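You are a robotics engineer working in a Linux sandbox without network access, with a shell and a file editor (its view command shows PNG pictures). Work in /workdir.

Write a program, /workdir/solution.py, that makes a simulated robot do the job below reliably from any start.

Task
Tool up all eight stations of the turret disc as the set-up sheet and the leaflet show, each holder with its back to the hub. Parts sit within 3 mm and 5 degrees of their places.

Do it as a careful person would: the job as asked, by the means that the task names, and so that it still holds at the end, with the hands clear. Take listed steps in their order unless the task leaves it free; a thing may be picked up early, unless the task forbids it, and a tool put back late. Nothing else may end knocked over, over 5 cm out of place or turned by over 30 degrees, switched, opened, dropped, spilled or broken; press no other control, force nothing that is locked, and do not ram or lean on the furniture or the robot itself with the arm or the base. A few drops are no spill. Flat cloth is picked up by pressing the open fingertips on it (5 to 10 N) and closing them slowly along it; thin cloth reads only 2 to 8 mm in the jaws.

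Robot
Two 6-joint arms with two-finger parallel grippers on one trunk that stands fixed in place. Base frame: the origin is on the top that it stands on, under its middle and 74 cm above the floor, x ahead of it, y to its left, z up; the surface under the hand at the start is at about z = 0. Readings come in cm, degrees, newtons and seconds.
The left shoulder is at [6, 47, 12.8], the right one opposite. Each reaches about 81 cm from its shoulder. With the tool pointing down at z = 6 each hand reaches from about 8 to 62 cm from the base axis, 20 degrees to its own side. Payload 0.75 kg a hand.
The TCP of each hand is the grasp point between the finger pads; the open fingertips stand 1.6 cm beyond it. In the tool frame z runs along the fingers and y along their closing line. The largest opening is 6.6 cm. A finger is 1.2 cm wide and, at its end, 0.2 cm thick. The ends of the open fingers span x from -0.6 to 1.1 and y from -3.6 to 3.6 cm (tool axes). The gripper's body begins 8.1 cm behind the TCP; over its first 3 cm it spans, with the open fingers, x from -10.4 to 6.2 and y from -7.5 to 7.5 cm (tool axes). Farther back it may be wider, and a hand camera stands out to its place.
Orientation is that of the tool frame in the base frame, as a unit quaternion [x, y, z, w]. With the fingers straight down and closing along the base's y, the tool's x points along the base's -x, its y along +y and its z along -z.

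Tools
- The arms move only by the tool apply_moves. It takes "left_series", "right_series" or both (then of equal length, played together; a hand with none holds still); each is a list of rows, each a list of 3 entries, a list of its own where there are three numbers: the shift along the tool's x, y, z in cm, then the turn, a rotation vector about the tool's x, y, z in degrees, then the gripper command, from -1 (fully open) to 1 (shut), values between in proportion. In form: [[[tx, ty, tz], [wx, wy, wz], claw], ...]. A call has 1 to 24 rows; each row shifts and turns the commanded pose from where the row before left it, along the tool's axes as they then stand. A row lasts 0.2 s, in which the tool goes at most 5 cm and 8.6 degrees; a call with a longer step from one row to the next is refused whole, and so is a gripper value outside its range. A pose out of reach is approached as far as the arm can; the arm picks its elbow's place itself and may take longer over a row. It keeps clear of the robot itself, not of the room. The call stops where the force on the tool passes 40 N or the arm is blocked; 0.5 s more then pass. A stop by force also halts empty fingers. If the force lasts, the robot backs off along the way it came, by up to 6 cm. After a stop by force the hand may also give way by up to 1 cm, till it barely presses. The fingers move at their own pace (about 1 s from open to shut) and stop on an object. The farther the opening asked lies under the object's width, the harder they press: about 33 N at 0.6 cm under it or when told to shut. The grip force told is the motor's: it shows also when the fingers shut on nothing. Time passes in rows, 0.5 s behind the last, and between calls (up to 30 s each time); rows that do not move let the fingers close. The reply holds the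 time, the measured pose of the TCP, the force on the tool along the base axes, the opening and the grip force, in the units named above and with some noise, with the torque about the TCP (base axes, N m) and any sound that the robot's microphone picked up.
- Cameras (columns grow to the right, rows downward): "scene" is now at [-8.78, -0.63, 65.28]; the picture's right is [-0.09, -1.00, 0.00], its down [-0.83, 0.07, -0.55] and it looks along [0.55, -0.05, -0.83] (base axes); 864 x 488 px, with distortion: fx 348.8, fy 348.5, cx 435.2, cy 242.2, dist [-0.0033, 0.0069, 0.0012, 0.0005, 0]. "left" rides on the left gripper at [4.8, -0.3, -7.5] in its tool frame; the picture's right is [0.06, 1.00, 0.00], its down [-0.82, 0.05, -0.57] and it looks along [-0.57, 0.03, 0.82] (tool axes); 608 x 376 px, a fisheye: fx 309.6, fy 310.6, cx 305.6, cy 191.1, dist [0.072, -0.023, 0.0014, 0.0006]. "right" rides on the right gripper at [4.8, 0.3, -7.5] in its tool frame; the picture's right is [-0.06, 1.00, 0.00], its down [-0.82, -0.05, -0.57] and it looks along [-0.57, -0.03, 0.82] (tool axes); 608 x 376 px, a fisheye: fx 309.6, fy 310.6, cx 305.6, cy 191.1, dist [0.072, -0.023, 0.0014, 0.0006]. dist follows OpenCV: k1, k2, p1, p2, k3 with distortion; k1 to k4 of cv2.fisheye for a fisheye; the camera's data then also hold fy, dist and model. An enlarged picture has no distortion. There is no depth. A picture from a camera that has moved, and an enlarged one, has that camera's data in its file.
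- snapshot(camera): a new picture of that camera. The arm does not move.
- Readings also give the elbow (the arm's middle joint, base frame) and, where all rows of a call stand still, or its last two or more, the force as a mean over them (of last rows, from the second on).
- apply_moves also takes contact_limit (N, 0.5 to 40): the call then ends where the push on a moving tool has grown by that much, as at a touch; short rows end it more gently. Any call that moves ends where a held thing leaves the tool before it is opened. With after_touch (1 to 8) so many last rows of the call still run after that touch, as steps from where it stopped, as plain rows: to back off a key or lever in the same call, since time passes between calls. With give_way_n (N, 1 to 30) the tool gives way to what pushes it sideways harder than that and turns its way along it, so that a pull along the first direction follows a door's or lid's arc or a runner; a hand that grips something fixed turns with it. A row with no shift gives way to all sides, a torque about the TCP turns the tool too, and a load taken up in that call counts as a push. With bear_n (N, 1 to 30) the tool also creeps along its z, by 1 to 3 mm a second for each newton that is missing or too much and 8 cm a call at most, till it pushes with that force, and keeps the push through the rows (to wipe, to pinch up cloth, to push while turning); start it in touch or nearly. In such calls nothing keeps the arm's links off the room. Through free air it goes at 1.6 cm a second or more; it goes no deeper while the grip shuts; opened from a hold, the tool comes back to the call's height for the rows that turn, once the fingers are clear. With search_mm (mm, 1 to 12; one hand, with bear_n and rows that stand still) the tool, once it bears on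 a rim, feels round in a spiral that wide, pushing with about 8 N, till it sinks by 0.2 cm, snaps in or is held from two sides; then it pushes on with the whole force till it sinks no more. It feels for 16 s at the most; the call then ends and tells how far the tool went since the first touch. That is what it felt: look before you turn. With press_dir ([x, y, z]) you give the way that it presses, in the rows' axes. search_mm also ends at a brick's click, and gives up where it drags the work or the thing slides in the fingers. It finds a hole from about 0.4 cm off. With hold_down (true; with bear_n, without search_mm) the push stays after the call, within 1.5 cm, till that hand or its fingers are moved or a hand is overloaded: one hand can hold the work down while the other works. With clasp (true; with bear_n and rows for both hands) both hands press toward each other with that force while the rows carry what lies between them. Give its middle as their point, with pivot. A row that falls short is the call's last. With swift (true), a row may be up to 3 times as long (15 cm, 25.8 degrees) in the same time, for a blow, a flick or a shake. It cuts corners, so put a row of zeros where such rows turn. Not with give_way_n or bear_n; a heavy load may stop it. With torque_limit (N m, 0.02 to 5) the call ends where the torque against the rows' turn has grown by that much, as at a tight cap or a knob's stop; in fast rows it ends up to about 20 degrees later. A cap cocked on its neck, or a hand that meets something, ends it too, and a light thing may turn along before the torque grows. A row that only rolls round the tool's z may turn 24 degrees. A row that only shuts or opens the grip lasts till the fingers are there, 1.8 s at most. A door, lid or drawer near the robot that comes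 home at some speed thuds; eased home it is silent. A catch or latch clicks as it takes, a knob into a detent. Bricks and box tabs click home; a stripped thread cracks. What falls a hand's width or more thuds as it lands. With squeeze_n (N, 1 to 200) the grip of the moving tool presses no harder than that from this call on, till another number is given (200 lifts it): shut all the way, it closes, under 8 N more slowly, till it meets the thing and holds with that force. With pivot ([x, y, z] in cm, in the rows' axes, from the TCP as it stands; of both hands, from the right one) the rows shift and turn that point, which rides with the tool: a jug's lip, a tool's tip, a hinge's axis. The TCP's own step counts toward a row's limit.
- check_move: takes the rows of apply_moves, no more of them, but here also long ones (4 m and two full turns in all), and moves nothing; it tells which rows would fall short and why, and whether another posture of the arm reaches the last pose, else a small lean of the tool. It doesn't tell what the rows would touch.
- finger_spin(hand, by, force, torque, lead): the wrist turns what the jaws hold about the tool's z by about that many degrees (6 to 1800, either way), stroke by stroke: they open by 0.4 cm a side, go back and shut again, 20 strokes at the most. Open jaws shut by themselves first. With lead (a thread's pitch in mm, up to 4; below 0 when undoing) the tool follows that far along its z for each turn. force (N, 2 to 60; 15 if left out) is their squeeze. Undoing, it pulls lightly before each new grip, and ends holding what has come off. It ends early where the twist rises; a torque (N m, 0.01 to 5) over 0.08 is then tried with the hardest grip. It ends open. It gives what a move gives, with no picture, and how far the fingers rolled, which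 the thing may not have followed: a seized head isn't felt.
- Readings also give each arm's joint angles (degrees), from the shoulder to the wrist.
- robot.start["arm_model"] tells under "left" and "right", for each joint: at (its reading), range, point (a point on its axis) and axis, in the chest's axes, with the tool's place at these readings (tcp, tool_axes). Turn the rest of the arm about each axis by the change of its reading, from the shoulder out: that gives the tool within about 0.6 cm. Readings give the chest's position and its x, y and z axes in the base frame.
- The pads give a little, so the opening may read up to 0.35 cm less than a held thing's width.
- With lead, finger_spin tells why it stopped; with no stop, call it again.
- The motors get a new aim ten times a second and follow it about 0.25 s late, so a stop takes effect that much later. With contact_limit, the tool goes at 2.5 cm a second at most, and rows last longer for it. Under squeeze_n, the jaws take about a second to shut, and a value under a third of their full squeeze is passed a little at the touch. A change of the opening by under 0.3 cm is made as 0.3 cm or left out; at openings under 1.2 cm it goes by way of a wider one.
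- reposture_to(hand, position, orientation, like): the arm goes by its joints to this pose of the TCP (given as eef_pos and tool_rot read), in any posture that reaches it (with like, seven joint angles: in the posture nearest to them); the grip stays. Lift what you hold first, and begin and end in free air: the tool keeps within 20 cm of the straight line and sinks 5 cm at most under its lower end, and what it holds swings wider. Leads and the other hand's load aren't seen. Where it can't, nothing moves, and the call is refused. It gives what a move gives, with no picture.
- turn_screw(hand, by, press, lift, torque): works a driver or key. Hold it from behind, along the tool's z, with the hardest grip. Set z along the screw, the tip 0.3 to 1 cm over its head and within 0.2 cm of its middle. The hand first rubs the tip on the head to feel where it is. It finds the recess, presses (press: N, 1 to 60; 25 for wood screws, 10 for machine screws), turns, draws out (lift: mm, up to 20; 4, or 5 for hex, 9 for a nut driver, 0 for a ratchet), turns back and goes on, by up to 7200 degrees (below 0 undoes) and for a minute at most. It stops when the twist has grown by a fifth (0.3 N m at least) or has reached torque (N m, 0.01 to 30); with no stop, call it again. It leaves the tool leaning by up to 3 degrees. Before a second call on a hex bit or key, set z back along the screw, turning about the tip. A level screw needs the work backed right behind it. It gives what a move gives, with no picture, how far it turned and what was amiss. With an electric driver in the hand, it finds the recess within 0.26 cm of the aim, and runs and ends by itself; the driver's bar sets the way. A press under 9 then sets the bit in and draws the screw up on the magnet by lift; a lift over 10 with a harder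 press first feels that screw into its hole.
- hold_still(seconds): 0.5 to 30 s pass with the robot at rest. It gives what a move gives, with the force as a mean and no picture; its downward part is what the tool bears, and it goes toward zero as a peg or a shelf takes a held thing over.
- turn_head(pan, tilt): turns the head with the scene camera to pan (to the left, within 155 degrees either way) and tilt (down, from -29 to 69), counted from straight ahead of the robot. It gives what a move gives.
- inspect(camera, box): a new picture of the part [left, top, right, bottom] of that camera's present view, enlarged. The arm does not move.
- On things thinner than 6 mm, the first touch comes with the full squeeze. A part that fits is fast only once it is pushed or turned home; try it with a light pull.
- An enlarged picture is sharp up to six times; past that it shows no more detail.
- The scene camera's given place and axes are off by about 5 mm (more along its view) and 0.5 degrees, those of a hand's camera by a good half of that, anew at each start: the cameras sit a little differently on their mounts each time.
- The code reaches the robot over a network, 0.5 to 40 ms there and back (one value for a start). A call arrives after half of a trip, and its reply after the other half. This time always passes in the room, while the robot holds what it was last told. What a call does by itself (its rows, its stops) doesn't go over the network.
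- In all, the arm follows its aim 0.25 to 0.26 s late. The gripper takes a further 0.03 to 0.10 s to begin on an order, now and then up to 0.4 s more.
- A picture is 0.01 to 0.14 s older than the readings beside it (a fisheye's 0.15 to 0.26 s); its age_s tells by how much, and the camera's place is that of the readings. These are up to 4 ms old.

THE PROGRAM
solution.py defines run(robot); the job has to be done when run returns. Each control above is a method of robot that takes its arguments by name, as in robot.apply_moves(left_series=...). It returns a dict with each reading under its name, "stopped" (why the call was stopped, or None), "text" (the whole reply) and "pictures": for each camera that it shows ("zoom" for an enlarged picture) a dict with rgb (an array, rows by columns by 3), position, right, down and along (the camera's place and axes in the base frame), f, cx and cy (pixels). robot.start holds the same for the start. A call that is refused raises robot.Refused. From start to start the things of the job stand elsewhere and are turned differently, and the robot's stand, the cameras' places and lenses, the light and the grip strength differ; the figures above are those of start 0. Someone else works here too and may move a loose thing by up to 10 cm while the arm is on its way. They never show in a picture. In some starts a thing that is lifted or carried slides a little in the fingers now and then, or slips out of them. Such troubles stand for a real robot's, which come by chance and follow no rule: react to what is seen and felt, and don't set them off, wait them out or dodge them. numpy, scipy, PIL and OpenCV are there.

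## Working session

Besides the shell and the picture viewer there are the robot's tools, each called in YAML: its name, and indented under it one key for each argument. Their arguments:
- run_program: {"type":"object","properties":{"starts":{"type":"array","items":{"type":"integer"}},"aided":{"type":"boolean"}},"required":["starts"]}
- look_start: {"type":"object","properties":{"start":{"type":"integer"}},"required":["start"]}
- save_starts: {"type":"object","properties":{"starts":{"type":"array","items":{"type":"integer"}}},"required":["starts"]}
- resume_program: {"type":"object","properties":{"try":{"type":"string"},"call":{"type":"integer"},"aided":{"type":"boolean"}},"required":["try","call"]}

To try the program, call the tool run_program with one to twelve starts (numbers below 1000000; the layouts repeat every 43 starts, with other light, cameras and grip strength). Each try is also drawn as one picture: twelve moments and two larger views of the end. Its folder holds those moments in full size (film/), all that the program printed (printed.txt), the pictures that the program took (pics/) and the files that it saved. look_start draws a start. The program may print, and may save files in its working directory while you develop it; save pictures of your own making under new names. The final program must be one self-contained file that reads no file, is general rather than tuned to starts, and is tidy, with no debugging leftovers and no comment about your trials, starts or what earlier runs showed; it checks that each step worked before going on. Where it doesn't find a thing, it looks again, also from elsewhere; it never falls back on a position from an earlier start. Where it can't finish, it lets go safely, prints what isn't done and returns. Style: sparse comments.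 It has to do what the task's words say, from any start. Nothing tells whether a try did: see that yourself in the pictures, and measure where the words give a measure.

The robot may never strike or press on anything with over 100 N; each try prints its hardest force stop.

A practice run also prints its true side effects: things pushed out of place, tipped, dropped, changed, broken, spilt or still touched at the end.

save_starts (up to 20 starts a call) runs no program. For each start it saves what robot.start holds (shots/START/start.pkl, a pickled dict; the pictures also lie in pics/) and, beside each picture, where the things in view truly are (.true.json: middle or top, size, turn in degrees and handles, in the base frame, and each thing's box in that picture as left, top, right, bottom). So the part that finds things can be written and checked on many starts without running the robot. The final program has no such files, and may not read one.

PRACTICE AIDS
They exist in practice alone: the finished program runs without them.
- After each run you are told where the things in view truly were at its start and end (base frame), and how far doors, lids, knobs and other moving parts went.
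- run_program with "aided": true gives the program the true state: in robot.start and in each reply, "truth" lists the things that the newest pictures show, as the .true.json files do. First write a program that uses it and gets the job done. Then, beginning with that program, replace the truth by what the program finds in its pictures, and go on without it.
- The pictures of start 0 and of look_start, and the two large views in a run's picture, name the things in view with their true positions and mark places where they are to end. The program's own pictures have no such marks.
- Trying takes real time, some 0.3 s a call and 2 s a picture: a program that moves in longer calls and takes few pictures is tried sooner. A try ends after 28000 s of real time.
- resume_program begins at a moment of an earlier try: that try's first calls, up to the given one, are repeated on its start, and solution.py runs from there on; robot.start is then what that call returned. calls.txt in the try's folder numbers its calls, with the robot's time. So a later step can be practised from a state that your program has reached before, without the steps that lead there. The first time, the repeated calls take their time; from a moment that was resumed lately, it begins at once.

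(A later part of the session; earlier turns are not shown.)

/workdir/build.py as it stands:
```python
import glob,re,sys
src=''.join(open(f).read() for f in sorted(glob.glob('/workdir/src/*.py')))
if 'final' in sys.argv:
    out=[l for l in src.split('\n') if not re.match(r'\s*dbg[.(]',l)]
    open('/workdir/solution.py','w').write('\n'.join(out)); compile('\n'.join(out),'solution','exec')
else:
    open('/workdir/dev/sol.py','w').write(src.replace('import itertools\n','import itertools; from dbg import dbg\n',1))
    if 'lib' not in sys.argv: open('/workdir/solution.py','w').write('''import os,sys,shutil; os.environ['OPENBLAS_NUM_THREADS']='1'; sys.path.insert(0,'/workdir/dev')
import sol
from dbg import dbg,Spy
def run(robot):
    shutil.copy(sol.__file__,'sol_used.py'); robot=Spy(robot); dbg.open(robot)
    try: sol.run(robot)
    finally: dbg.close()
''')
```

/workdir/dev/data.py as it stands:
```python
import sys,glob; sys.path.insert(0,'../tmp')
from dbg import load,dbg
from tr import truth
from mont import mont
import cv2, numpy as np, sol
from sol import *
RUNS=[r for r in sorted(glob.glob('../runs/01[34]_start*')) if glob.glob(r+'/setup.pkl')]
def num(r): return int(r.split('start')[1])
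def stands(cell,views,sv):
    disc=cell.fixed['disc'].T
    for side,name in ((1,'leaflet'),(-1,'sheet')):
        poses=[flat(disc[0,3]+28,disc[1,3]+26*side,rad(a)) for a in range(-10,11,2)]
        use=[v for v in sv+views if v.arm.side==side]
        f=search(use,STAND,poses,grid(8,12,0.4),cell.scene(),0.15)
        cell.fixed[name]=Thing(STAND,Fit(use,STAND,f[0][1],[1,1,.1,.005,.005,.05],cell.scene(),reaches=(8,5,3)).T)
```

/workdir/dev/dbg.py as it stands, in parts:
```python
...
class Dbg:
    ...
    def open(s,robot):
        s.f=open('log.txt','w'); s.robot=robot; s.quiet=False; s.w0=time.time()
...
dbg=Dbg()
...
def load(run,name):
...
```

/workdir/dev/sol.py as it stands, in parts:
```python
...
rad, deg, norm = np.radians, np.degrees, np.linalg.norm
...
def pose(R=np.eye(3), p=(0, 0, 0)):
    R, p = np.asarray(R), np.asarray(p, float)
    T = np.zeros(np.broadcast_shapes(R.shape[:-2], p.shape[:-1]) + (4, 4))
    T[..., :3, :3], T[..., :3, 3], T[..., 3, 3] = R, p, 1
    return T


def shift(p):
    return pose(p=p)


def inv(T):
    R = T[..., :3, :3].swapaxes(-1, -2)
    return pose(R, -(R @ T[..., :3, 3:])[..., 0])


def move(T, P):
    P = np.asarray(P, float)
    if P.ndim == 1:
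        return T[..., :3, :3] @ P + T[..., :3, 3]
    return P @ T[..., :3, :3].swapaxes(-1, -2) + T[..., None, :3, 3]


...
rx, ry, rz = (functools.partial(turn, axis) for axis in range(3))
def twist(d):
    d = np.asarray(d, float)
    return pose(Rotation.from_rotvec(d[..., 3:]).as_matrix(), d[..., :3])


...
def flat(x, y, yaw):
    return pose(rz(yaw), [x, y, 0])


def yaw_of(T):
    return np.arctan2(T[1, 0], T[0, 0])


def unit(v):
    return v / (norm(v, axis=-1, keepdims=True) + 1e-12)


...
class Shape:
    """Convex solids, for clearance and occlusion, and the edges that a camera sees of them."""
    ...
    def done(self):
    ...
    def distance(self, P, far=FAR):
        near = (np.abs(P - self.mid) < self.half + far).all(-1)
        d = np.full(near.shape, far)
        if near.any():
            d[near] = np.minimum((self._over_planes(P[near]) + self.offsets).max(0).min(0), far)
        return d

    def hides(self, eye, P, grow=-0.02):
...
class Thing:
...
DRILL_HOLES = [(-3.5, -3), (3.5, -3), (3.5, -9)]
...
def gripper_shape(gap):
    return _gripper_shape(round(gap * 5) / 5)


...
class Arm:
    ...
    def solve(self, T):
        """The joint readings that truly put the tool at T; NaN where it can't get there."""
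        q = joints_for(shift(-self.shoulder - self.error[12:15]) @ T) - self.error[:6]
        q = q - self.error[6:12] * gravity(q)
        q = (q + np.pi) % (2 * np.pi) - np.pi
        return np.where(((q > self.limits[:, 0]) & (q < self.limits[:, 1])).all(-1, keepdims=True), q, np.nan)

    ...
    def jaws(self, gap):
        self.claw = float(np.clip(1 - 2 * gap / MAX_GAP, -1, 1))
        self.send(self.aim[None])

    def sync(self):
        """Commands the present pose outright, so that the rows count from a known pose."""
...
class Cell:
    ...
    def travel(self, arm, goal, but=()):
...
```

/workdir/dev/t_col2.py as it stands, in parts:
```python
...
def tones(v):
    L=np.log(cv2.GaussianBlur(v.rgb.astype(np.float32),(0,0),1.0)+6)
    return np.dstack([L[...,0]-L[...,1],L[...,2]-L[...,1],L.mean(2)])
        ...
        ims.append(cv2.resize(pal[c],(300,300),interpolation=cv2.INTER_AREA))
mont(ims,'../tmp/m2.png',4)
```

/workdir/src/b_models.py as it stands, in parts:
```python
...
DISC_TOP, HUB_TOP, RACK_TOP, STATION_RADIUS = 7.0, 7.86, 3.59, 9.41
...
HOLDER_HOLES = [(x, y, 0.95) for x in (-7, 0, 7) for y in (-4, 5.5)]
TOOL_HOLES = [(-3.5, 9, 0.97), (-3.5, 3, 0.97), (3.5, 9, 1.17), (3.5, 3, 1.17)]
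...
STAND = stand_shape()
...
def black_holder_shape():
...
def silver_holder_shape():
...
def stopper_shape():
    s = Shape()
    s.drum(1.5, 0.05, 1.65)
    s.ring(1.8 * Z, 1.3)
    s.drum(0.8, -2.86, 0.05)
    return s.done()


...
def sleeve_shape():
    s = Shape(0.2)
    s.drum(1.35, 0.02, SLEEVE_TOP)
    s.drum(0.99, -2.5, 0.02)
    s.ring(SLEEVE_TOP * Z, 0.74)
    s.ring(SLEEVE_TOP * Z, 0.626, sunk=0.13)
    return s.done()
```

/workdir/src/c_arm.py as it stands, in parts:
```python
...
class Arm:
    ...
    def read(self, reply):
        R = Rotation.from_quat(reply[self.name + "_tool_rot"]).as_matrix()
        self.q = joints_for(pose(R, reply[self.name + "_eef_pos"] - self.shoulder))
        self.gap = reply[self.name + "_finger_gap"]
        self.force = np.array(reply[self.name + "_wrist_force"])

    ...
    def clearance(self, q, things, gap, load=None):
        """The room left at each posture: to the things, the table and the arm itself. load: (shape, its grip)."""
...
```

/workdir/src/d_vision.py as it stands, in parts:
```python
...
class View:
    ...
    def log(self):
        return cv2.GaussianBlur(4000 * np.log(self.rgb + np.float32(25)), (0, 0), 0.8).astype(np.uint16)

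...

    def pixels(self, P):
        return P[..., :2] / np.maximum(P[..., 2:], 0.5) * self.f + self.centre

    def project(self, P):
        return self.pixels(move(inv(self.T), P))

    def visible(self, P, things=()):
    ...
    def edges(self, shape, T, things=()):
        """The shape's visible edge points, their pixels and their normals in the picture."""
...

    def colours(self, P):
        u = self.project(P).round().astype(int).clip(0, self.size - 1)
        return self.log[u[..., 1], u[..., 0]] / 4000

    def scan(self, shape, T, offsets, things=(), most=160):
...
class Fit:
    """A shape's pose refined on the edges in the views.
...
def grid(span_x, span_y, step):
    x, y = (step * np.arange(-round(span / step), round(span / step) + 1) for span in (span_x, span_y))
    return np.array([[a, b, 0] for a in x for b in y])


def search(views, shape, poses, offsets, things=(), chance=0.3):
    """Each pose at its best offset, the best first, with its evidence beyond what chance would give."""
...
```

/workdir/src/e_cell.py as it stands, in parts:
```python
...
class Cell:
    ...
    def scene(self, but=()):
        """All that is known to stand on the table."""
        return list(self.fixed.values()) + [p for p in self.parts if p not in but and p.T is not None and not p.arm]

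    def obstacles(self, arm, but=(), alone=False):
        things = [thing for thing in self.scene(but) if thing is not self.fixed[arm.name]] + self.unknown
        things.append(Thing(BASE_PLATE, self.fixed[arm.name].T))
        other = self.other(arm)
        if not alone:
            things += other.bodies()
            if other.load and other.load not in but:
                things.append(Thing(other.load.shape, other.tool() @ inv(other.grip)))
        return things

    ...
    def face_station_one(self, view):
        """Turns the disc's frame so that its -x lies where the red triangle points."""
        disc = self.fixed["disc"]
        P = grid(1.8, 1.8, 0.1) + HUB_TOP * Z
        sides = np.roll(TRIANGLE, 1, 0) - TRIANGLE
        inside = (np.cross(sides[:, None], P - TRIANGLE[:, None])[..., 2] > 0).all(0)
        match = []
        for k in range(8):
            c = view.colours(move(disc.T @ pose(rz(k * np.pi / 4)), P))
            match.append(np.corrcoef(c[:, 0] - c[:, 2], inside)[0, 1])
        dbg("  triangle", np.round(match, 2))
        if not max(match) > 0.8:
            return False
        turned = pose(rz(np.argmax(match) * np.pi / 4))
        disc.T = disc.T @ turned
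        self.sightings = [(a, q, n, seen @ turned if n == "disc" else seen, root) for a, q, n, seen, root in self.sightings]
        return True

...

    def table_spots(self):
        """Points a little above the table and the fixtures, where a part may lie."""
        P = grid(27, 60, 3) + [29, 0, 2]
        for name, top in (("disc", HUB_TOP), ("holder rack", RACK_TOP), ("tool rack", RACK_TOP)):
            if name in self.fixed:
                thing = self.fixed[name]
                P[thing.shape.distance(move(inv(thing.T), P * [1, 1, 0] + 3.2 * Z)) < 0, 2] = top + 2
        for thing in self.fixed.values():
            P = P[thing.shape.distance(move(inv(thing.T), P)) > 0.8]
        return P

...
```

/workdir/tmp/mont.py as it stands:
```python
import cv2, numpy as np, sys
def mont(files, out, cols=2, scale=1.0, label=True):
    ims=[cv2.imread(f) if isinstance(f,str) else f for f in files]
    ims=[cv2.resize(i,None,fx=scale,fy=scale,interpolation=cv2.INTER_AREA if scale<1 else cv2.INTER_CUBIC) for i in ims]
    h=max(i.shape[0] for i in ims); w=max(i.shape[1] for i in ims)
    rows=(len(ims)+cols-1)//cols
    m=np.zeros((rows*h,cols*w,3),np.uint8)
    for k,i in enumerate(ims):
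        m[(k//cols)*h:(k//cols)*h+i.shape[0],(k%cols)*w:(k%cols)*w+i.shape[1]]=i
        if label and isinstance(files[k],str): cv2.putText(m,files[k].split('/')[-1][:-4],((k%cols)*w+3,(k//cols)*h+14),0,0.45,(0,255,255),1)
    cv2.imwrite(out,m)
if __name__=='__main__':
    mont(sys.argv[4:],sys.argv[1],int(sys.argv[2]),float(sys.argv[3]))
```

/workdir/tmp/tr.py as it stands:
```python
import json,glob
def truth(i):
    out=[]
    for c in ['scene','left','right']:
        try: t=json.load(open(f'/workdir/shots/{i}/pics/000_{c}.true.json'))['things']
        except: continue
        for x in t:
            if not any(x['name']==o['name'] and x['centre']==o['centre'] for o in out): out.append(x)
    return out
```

```bash
cd /workdir; python3 - <<'E'
p='/workdir/src/b_models.py'; s=open(p).read()
s+='''

def drill_shape(*drums):
    s = Shape(0.3)
    for drum in drums:
        s.drum(*drum)
    return s.done()


TABLE, BLUE, STEEL, RED, BRASS = range(5)


class Kind:
    """rests: the ways in which such a part can lie on a level top."""

    def __init__(self, name, shape, hue, rests, count, is_round=True):
        self.name, self.shape, self.hue, self.count, self.is_round = name, shape, hue, count, is_round
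        self.rests = []
        for R in rests:
            yaws = [0] if is_round and abs(R[2, 2]) > 0.99 else range(0, 360, 10)
            foot = [*(R @ shape.mid)[:2], (shape.skin @ R[2]).min()]
            self.rests += [pose(rz(rad(yaw))) @ pose(R, -np.array(foot)) for yaw in yaws]


UPRIGHT, OVERTURNED, ON_SIDES = np.eye(3), rx(np.pi), [rx(np.pi / 2), rx(-np.pi / 2)]
BLACK = Kind("black holder", black_holder_shape(), STEEL,
             [UPRIGHT, OVERTURNED, *ON_SIDES, ry(rad(42)), ry(-np.pi / 2)], 3, False)
SILVER = Kind("silver holder", silver_holder_shape(), STEEL,
              [UPRIGHT, OVERTURNED, *ON_SIDES, ry(np.pi / 2), ry(-np.pi / 2)], 3, False)
STOPPER = Kind("red stopper", stopper_shape(), RED, [UPRIGHT, OVERTURNED, ry(rad(86))], 2)
SLEEVE = Kind("brass sleeve", sleeve_shape(), BRASS, [UPRIGHT, OVERTURNED, ry(rad(84))], 2)


class Part(Thing):
    def __init__(self, kind, T):
        super().__init__(kind.shape, T)
        self.kind, self.arm, self.seat = kind, None, None

    @property
    def centre(self):
        return move(self.T, self.shape.mid)
'''
open(p,'w').write(s)

p='/workdir/src/d_vision.py'; s=open(p).read()
s=s.replace('''    def pixels(self, P):''','''    def tones(self):
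        """Each pixel's redness, blueness and brightness."""
        r, g, b = np.log(cv2.GaussianBlur(self.rgb.astype(np.float32), (0, 0), 1) + 6).transpose(2, 0, 1)
        return np.dstack([r - g, b - g, (r + g + b) / 3])

    @functools.cached_property
    def hues(self):
        red, blue, light = (self.tones() - self.arm.table_tone).transpose(2, 0, 1)
        cool = blue - red / 2
        tests = [(red > 0.3) & (red > -1.2 * blue), blue < -0.22, (cool > 0.35) & (light > -1), (cool > 0.06) | (light < -1.5)]
        return np.select(tests, [RED, BRASS, BLUE, STEEL], TABLE).astype(np.uint8)

    def pixels(self, P):''')
s=s.replace('''    def colours(self, P):
        u = self.project(P).round().astype(int).clip(0, self.size - 1)
        return self.log[u[..., 1], u[..., 0]] / 4000
''','''    def sample(self, image, P):
        u = self.project(P).round().astype(int).clip(0, self.size - 1)
        return image[u[..., 1], u[..., 0]]
''')
open(p,'w').write(s)

p='/workdir/src/e_cell.py'; s=open(p).read()
s=s.replace("c = view.colours(move(disc.T @ pose(rz(k * np.pi / 4)), P))","c = view.sample(view.log, move(disc.T @ pose(rz(k * np.pi / 4)), P)) / 4000")
open(p,'w').write(s)

open('/workdir/src/f_finder.py','w').write('''

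# ---------------------------------------------------------------- finding the parts

class Finder:
    """Finds parts in a set of views, by their colours and their edges."""

    def __init__(self, cell, views, but=()):
        self.cell, self.views, self.things = cell, views, cell.scene(but)
        self.racks = [cell.fixed["holder rack"], cell.fixed["tool rack"]]

    def votes(self, view, P, hue):
        """1 where the view shows that hue, -1 where it shows bare table or rack, 0 where it can't tell."""
        votes = np.zeros(len(P))
        seen = view.visible(P, self.things)
        hues, eye = view.sample(view.hues, P[seen]), view.T[:3, 3]
        behind = eye + (P[seen] - eye) * (eye[2] - 0.1) / np.maximum(eye[2] - P[seen, 2:], 0.1)
        alike = [t for t in self.things if t not in self.racks and (t.kind.hue if isinstance(t, Part) else STEEL) == hue]
        plain = view.visible(behind, alike) & self.cell.on_table(behind) if len(behind) else True
        votes[seen] = 1.0 * ((hues == hue) & plain) - (hues <= BLUE)
        return votes

    def blobs(self, hue, centre, spans, most):
        """The places where the views agree on something of that hue."""
        P = grid(*spans, 0.7) + centre * [1, 1, 0]
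        shape = [len(np.unique(P[:, axis])) for axis in (0, 1)]
        levels = []
        for z in (1.5, 3.3, 5, 8.3):
            votes = np.array([self.votes(view, P + z * Z, hue) for view in self.views])
            total = (votes > 0).sum(0) ** 0.5 - (votes < 0).sum(0)
            levels.append(cv2.blur(total.clip(0).reshape(shape), (3, 3)).ravel())
        strength, found = np.max(levels, 0) + 0.2 * np.sum(levels, 0), []
        while len(found) < most and strength.max() > 0.6:
            found.append(P[strength.argmax()])
            strength[norm(P - found[-1], axis=1) < 3.2] = 0
        return found

    def best_views(self, place, most=3):
        P = grid(2, 2, 1) + place
        worth = [view.visible(P, self.things).mean() / norm(view.T[:3, 3] - place) for view in self.views]
        return [self.views[i] for i in np.argsort(worth)[::-1][:most] if worth[i] > 0.3 * max(worth)]

    def judge(self, kind, place, views):
        """A function that tells how well a fit explains the views there."""
        patches = []
        for view in views:
            ray = unit(place - view.T[:3, 3])
            across = unit(np.cross(ray, view.T[:3, 1]))
            P = place + grid(6, 6, 0.3) @ [across, np.cross(ray, across), ray]
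            votes = self.votes(view, P, kind.hue)
            eye = view.T[:3, 3]
            patches.append((eye, eye + 2 * (P[votes != 0] - eye), votes[votes != 0] * 0.09))

        def worth(fit):
            back = inv(fit.T)
            area = sum(votes @ kind.shape.hides(move(back, eye), move(back, P)) for eye, P, votes in patches)
            return (0.5 * area + fit.count * kind.shape.step * (fit.score - 0.2)) / len(views) ** 0.5

        return worth

    def match(self, kind, place):
        """The likeliest pose of such a part near the place, and how well it is borne out."""
        top = self.cell.top_at(place)
        views = self.best_views(place + (top + 3) * Z)
        if not views:
            return 0, None
        near = [t for t in self.things if t.shape.distance(move(inv(t.T), place[None] + 5 * Z), 30)[0] < 25]
        worth = self.judge(kind, place + (top + 3) * Z, views)

        def refined(starts, spread):
            fits = [Fit(views, kind.shape, T, spread, near, reaches=(7, 5, 3)) for T in starts]
            return [(worth(fit), fit) for fit in fits]

        tops = {self.cell.top_at(place + step) for step in grid(2, 2, 2)}
        poses = [shift(place + z * Z) @ T for z in tops for T in kind.rests]
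        starts = [T for _, T in search(views, kind.shape, poses, grid(2.4, 2.4, 0.3), near)[:10]]
        holes = [hole for hole in self.cell.holes() if norm((hole - place)[:2]) < 4]
        poses = [pose(rz(rad(yaw)), hole) for hole in holes for yaw in range(0, 360, 360 if kind.is_round else 10)]
        starts += [T for _, T in search(views, kind.shape, poses, grid(0.3, 0.3, 0.3), near)[:4]]
        found = refined(starts, [0.4, 0.4, 0.15, 0.03, 0.03, 0.15])
        best = max(found, key=lambda item: item[0])[1]
        about = shift(move(best.T, kind.shape.mid))
        poses = [about @ twist([0, 0, z, *rad(tilt) * rz(rad(way))[:, 0]]) @ inv(about) @ best.T
                 for z in (-0.4, 0.3, 1) for tilt in (8, 20) for way in range(0, 360, 45)]
        starts = [T for _, T in search(views, kind.shape, poses, grid(1.2, 1.2, 0.3), near)[:3]]
        found += [(0.9 * value, fit) for value, fit in refined(starts + [best.T], [0.4] * 3 + [0.15] * 3)]
        value, best = max(found, key=lambda item: item[0])
        dbg("    match", kind.name, place[:2], len(views), round(value, 1), round(best.score, 2), best.count, describe(kind, best.T))
        return value, best.T

    def parts(self, kinds, centre, spans):
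        """Up to one part for each entry of kinds, the best borne out first."""
        matches, found, wanted = [], [], list(kinds)
        for hue in {kind.hue for kind in kinds}:
            alike = [kind for kind in kinds if kind.hue == hue]
            for place in self.blobs(hue, centre, spans, len(alike) + 4):
                matches += [(*self.match(kind, place), kind) for kind in set(alike)]
        taken = []
        for value, T, kind in sorted(matches, key=lambda item: -item[0]):
            if value > kind.least and all(clearance(kind.shape, T[None], p.shape, p.T)[0] > -0.4 for p in taken):
                taken.append(Part(kind, T))
                if kind in wanted:
                    wanted.remove(kind)
                    found.append(taken[-1])
                    found[-1].value = value
        return found


def describe(kind, T):
    return f"at {move(T, kind.shape.mid).round(1)}, leaning {deg(np.arccos(T[2, 2])):.0f}, turned {deg(yaw_of(T)):.0f}"
''')
p='/workdir/src/e_cell.py'; s=open(p).read()
s=s.replace('''    def obstacles(self''','''    def on_table(self, P):
        return (np.abs(P - self.fixed["disc"].T[:3, 3])[:, :2] < [38, 62]).all(1)

    def top_at(self, place):
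        for name, top in (("disc", DISC_TOP), ("holder rack", RACK_TOP), ("tool rack", RACK_TOP)):
            thing = self.fixed.get(name)
            if thing and thing.shape.distance(move(inv(thing.T), [[*place[:2], 3.2]]))[0] < 0:
                return top
        return 0.0

    def holes(self):
        return [move(self.fixed[name].T, [x, y, RACK_TOP]) for name, holes in
                (("holder rack", HOLDER_HOLES), ("tool rack", TOOL_HOLES)) for x, y, _ in holes]

    def obstacles(self''')
s=s.replace('''    def table_spots(self):''','''    def find_stand(self, arm, views):
        views = [view for view in views if view.arm is arm]
        x, y = self.fixed["disc"].T[:2, 3] + [28, 26 * arm.side]
        poses = [flat(x, y, rad(yaw)) for yaw in range(-12, 13, 2)]
        T = search(views, STAND, poses, grid(9, 14, 0.4), self.scene(), 0.15)[0][1]
        fit = Fit(views, STAND, T, [1, 1, 0.1, 0.005, 0.005, 0.05], self.scene(), reaches=(8, 5, 3))
        dbg("  stand", round(fit.score, 2), fit.count, fit.T[:2, 3])
        if fit.score > 0.22:
            self.fixed[arm.name + " stand"] = Thing(STAND, flat(*fit.T[:2, 3], yaw_of(fit.T)))
        return fit.score > 0.22

    def learn_table_tone(self, arm, views):
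        P = self.table_spots() * [1, 1, 0] + 0.1 * Z
        arm.table_tone = np.median(np.vstack([view.sample(view.tones(), P[view.visible(P, self.scene())])
                                              for view in views if view.arm is arm]), 0)

    def table_spots(self):''')
open(p,'w').write(s)
p='/workdir/src/b_models.py'; s=open(p).read()
s=s.replace("        self.rests = []\n","        self.rests, self.least = [], 2\n")
open(p,'w').write(s)
E
python3 build.py lib; cd dev; cat > t_det.py <<'E'
from data import *
import time,pickle
OFF={'black':[2,0,0.15],'silver':[.4,0,.37],'red':[0,0,-.5],'brass':[0,0,-.65]}
def compare(parts,cell,n):
    tr=truth(n%43); out=[]
    for p in parts:
        k=p.kind.name.split()[0]; c=move(p.T,OFF[k]); T=[t for t in tr if t['name'].startswith(k)]
        t=min(T,key=lambda t:norm(c-t['centre']))
        dy=(deg(yaw_of(p.T))-t['yaw']+180)%360-180; dt=deg(np.arccos(p.T[2,2]))-t['tilt']
        bad=norm(c-t['centre'])>1.6 or abs(dt)>6 or (abs(dy)>8 and not p.kind.is_round and t['centre'][2]<3.7 and t['tilt']!=0)
        out.append(f"{k[:3]} {p.value:.0f}"+(f" !!{(c-t['centre']).round(1)} dt{dt:.0f} dy{dy:.0f} t{t['tilt']}" if bad else ' flip' if abs(dy)>8 and not p.kind.is_round else ''))
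    return out
if __name__=='__main__':
  sel=[int(a) for a in sys.argv[1:] if a!='v']; dbg.quiet='v' not in sys.argv
  for r in RUNS:
    if sel and num(r) not in sel: continue
    cell,views,sv=load(r,'setup'); t0=time.time()
    for a in cell.arms: cell.find_stand(a,sv+views)
    for a in cell.arms: cell.learn_table_tone(a,views)
    kinds=[k for k in (BLACK,SILVER,STOPPER,SLEEVE) for _ in range(k.count)]
    parts=Finder(cell,views).parts(kinds,cell.fixed['disc'].T[:3,3]-[6,0,0],(32,60))
    print(num(r),len(parts),f'{time.time()-t0:.0f}s',' | '.join(compare(parts,cell,num(r))),flush=True)
E
OPENBLAS_NUM_THREADS=1 python3 t_det.py v 16
```

```text
  stand 0.41 231 [61.79 33.17]
  stand 0.4 232 [ 58.93 -12.35]
    match silver holder [43.22 24.04] 3 31.1 0.41 639 at [43.  24.7  2.1], leaning 92, turned 170
    match black holder [43.22 24.04] 3 53.4 0.58 728 at [41.9 25.3  1.6], leaning 91, turned -142
    match silver holder [20.82 21.94] 3 34.2 0.53 523 at [20.5 19.7  2.1], leaning 111, turned -166
    match black holder [20.82 21.94] 3 48.5 0.58 694 at [21.6 22.   3.2], leaning 160, turned 13
    match silver holder [46.72 37.34] 3 33.1 0.46 498 at [46.4 36.7  3.2], leaning 1, turned 57
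    match black holder [46.72 37.34] 3 18.3 0.29 454 at [47.2 38.2  3. ], leaning 1, turned 61
    match silver holder [29.92 43.64] 3 44.3 0.61 544 at [29.7 44.2  4. ], leaning 1, turned -90
    match black holder [29.92 43.64] 3 27.3 0.41 587 at [29.7 42.6  3.9], leaning 1, turned -90
    match silver holder [29.22 60.44] 2 22.2 0.45 357 at [28.9 59.2  1.8], leaning 90, turned -166
    match black holder [29.22 60.44] 2 37.5 0.56 451 at [27.3 58.5  1.8], leaning 91, turned -166
    match silver holder [ 2.62 26.84] 2 16.4 0.54 253 at [ 3.  28.1  3.3], leaning 1, turned -108
    match black holder [ 2.62 26.84] 2 7.4 0.35 299 at [ 2.4 26.7  3. ], leaning 1, turned -108
    match silver holder [ 57.92 -47.36] 2 -8.5 0.22 435 at [ 60.  -45.7   2.1], leaning 92, turned -67
    match black holder [ 57.92 -47.36] 2 -6.4 0.21 418 at [ 60.  -48.2   2.6], leaning 155, turned -69
    match silver holder [ 32.02 -30.56] 3 3.5 0.28 405 at [ 33.6 -31.2   6.8], leaning 179, turned -90
    match black holder [ 32.02 -30.56] 3 1.6 0.24 495 at [ 33.4 -30.    6.7], leaning 179, turned 81
    match silver holder [25.72 60.44] 2 18.6 0.36 450 at [28.1 62.1  1.8], leaning 90, turned 13
    match black holder [25.72 60.44] 2 38.2 0.55 451 at [27.3 58.5  1.8], leaning 91, turned -166
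    match silver holder [43.22 27.54] 3 23.5 0.39 614 at [43.  26.5  2. ], leaning 93, turned -143
    match black holder [43.22 27.54] 3 51.1 0.56 728 at [41.9 25.3  1.7], leaning 91, turned -142
    match red stopper [ 40.42 -35.46] 3 24.4 0.55 338 at [ 40.3 -35.8   2.5], leaning 1, turned -0
    match red stopper [ 39.02 -23.56] 3 25.4 0.62 311 at [ 39.4 -23.8   2.4], leaning 0, turned -0
    match red stopper [31.32 10.04] 3 3.2 0.27 215 at [31.6 10.   7.9], leaning 106, turned -41
    match red stopper [50.92  0.94] 3 0.0 0.0 0 at [53.3 -1.5  1.4], leaning 86, turned -170
    match brass sleeve [12.42 -7.46] 3 14.6 0.47 368 at [12.8 -7.4  1.9], leaning 1, turned 1
    match brass sleeve [ 40.42 -12.36] 3 19.7 0.56 409 at [ 40.7 -12.2   2. ], leaning 1, turned 1
16 10 19s bla 53 | bla 51 | bla 49 | sil 44 | sil 34 !![17.1 -8.3 -1.2] dt111 dy-58 t0 | sil 33 | red 25 | red 24 | bra 20 | bra 15
```

```bash
cd /workdir; cat > solution.py <<'E'
import os,sys; os.environ['OPENBLAS_NUM_THREADS']='1'; sys.path.insert(0,'/workdir/dev')
from sol import *
def run(robot):
    cell=Cell(robot); L,R=cell.arms
    for a in cell.arms: a.sync(); a.jaws(2.0)
    def tool(side,lean,roll,p):
        return pose(rz(-side*np.pi/2)@ry(np.pi-rad(lean))@rz(rad(roll)),p)
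    P=np.array([28,0,27.])
    for ll,lroll,cases in ((60,0,[(60,0),(60,90),(30,90),(30,0),(90,90),(90,0)]),):
        print(cell.travel(L,L.solve(tool(1,ll,lroll,P))), L.tool()[:3,3])
        for lean,roll in cases:
            T=tool(-1,lean,roll,L.tool()[:3,3])
            q=R.solve(T@shift([0,0,-10]))
            if np.isnan(q[0]) or not cell.travel(R,q): print('no',lean,roll); continue
            R.sync()
            rows=[[[0,0,0.5],[0,0,0],R.claw]]*24
            t=robot.check_move(right_series=rows)['text']
            g=gripper_shape(2.0)
            c=clearance(g,R.tool()@shift(np.outer(np.arange(1,25)*.5,Z)),g,L.tool())
            print(lean,roll,t[:330].replace('\n',' '),c[9::2].round(1))
E
```

```text
(no output)
```

run_program:
  starts: [0]
  aided: true

```text
start 0: the program ran to its end; ended at 36 s after 30 calls; force stops 0; side effects: none; picture: runs/016_start0/film.png
truly, at the start (base frame, cm): black turning holder middle [7.6, 22.1, 1.8], turned -159.0 degrees; black turning holder middle [30.0, 18.0, 3.6], turned -90.0 degrees; black turning holder middle [45.4, 26.8, 1.3], turned -84.0 degrees; silver boring holder middle [8.1, 33.1, 3.3], turned -87.0 degrees; silver boring holder middle [30.0, 29.1, 3.9], turned -90.0 degrees; silver boring holder middle [37.0, 29.1, 3.9], turned -90.0 degrees; red station stopper middle [28.9, -56.4, 2.4], turned 138.0 degrees; red station stopper middle [39.8, -35.0, 2.4], turned 64.0 degrees; brass sleeve middle [4.5, -19.8, 1.9], turned -5.0 degrees; brass sleeve middle [14.0, -26.9, 1.9], turned 56.0 degrees; gold spot drill middle [25.5, -39.0, 4.3], turned -90.0 degrees; long reamer middle [32.5, -39.0, 6.2], turned -90.0 degrees; thick black drill middle [32.5, -45.0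, 5.7], turned -90.0 degrees; leaflet middle [61.4, 25.2, 13.3], turned -93.0 degrees; set-up sheet middle [57.6, -27.5, 13.3], turned -96.0 degrees
truly, at the end (base frame, cm): black turning holder middle [7.6, 22.1, 1.8], turned -159.0 degrees; black turning holder middle [30.0, 18.0, 3.6], turned -90.0 degrees; black turning holder middle [45.4, 26.8, 1.3], turned -84.0 degrees; silver boring holder middle [8.1, 33.1, 3.3], turned -87.0 degrees; silver boring holder middle [30.0, 29.1, 3.9], turned -90.0 degrees; silver boring holder middle [37.0, 29.1, 3.9], turned -90.0 degrees; red station stopper middle [28.9, -56.4, 2.4], turned 138.0 degrees; red station stopper middle [39.8, -35.0, 2.4], turned 64.0 degrees; brass sleeve middle [4.5, -19.8, 1.9], turned -5.0 degrees; brass sleeve middle [14.0, -26.9, 1.9], turned 56.0 degrees; gold spot drill middle [25.5, -39.0, 4.3], turned -90.0 degrees; long reamer middle [32.5, -39.0, 6.2], turned -90.0 degrees; thick black drill middle [32.5, -45.0, 5.7], turned -90.0 degrees; set-up sheet middle [57.6, -27.5, 13.3], turned -96.0 degrees; leaflet middle [61.4, 25.2, 13.3], turned -93.0 degrees
True [27.86 -0.13 26.35]
60 0 every row is in reach [ 1.6  0.6 -0.2 -0.3 -0.4 -0.4 -0.7 -0.8]
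60 90 every row is in reach [ 2.   1.   0.4  0.1 -0.1 -0.4 -0.6 -1. ]
30 90 every row is in reach [ 1.4  0.7  0.2 -0.1 -0.4 -0.5 -0.9 -1.1]
30 0 every row is in reach [ 1.5  0.8 -0.1 -0.4 -0.6 -1.  -1.  -1.1]
90 90 every row is in reach [ 1.7  0.8  0.2 -0.  -0.2 -0.3 -0.5 -0.7]
90 0 every row is in reach [ 1.5  0.8  0.1 -0.3 -0.5 -0.7 -0.9 -0.9]
```

```bash
cd /workdir/dev; cat > t_dr.py <<'E'
from data import *
cands=[]
for r in RUNS:
    cell,views,sv=load(r,'setup'); R=cell.fixed['tool rack'].T
    P=move(R,[[x,y,z] for x,y in DRILL_HOLES for z in (3.8,11)])
    for v in views:
        if v.visible(P,[]).all():
            d=v.T[:3,3]-P.mean(0); cands.append((np.hypot(*d[:2])/norm(d)**2,v,P,R))
cands.sort(key=lambda c:-c[0]); ims=[]
for _,v,P,R in cands[:8:2]:
    u=v.project(P); c=(u.min(0)+u.max(0))/2; h=(u.max(0)-u.min(0)).max()/2+22; s=400/(2*h)
    M=np.array([[s,0,-(c[0]-h)*s],[0,s,-(c[1]-h)*s]]); im=cv2.warpAffine(v.rgb[:,:,::-1],M,(400,400),flags=cv2.INTER_CUBIC)
    im=(255*(im/255.)**.75).astype(np.uint8)
    for (x,y),(rr,L) in zip(DRILL_HOLES,((.6,7.8),(.6,11.5),(1,10.5))):
        for p in v.edges(drill_shape((rr,3.2,L)),R@shift([x,y,.4]))[1]: im[int(p[1]*s+M[1,2])%400,int(p[0]*s+M[0,2])%400]=(0,0,255)
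    ims.append(im)
mont(ims,'../tmp/m2.png',4)
E
python3 t_dr.py
```

```text
(no output)
```

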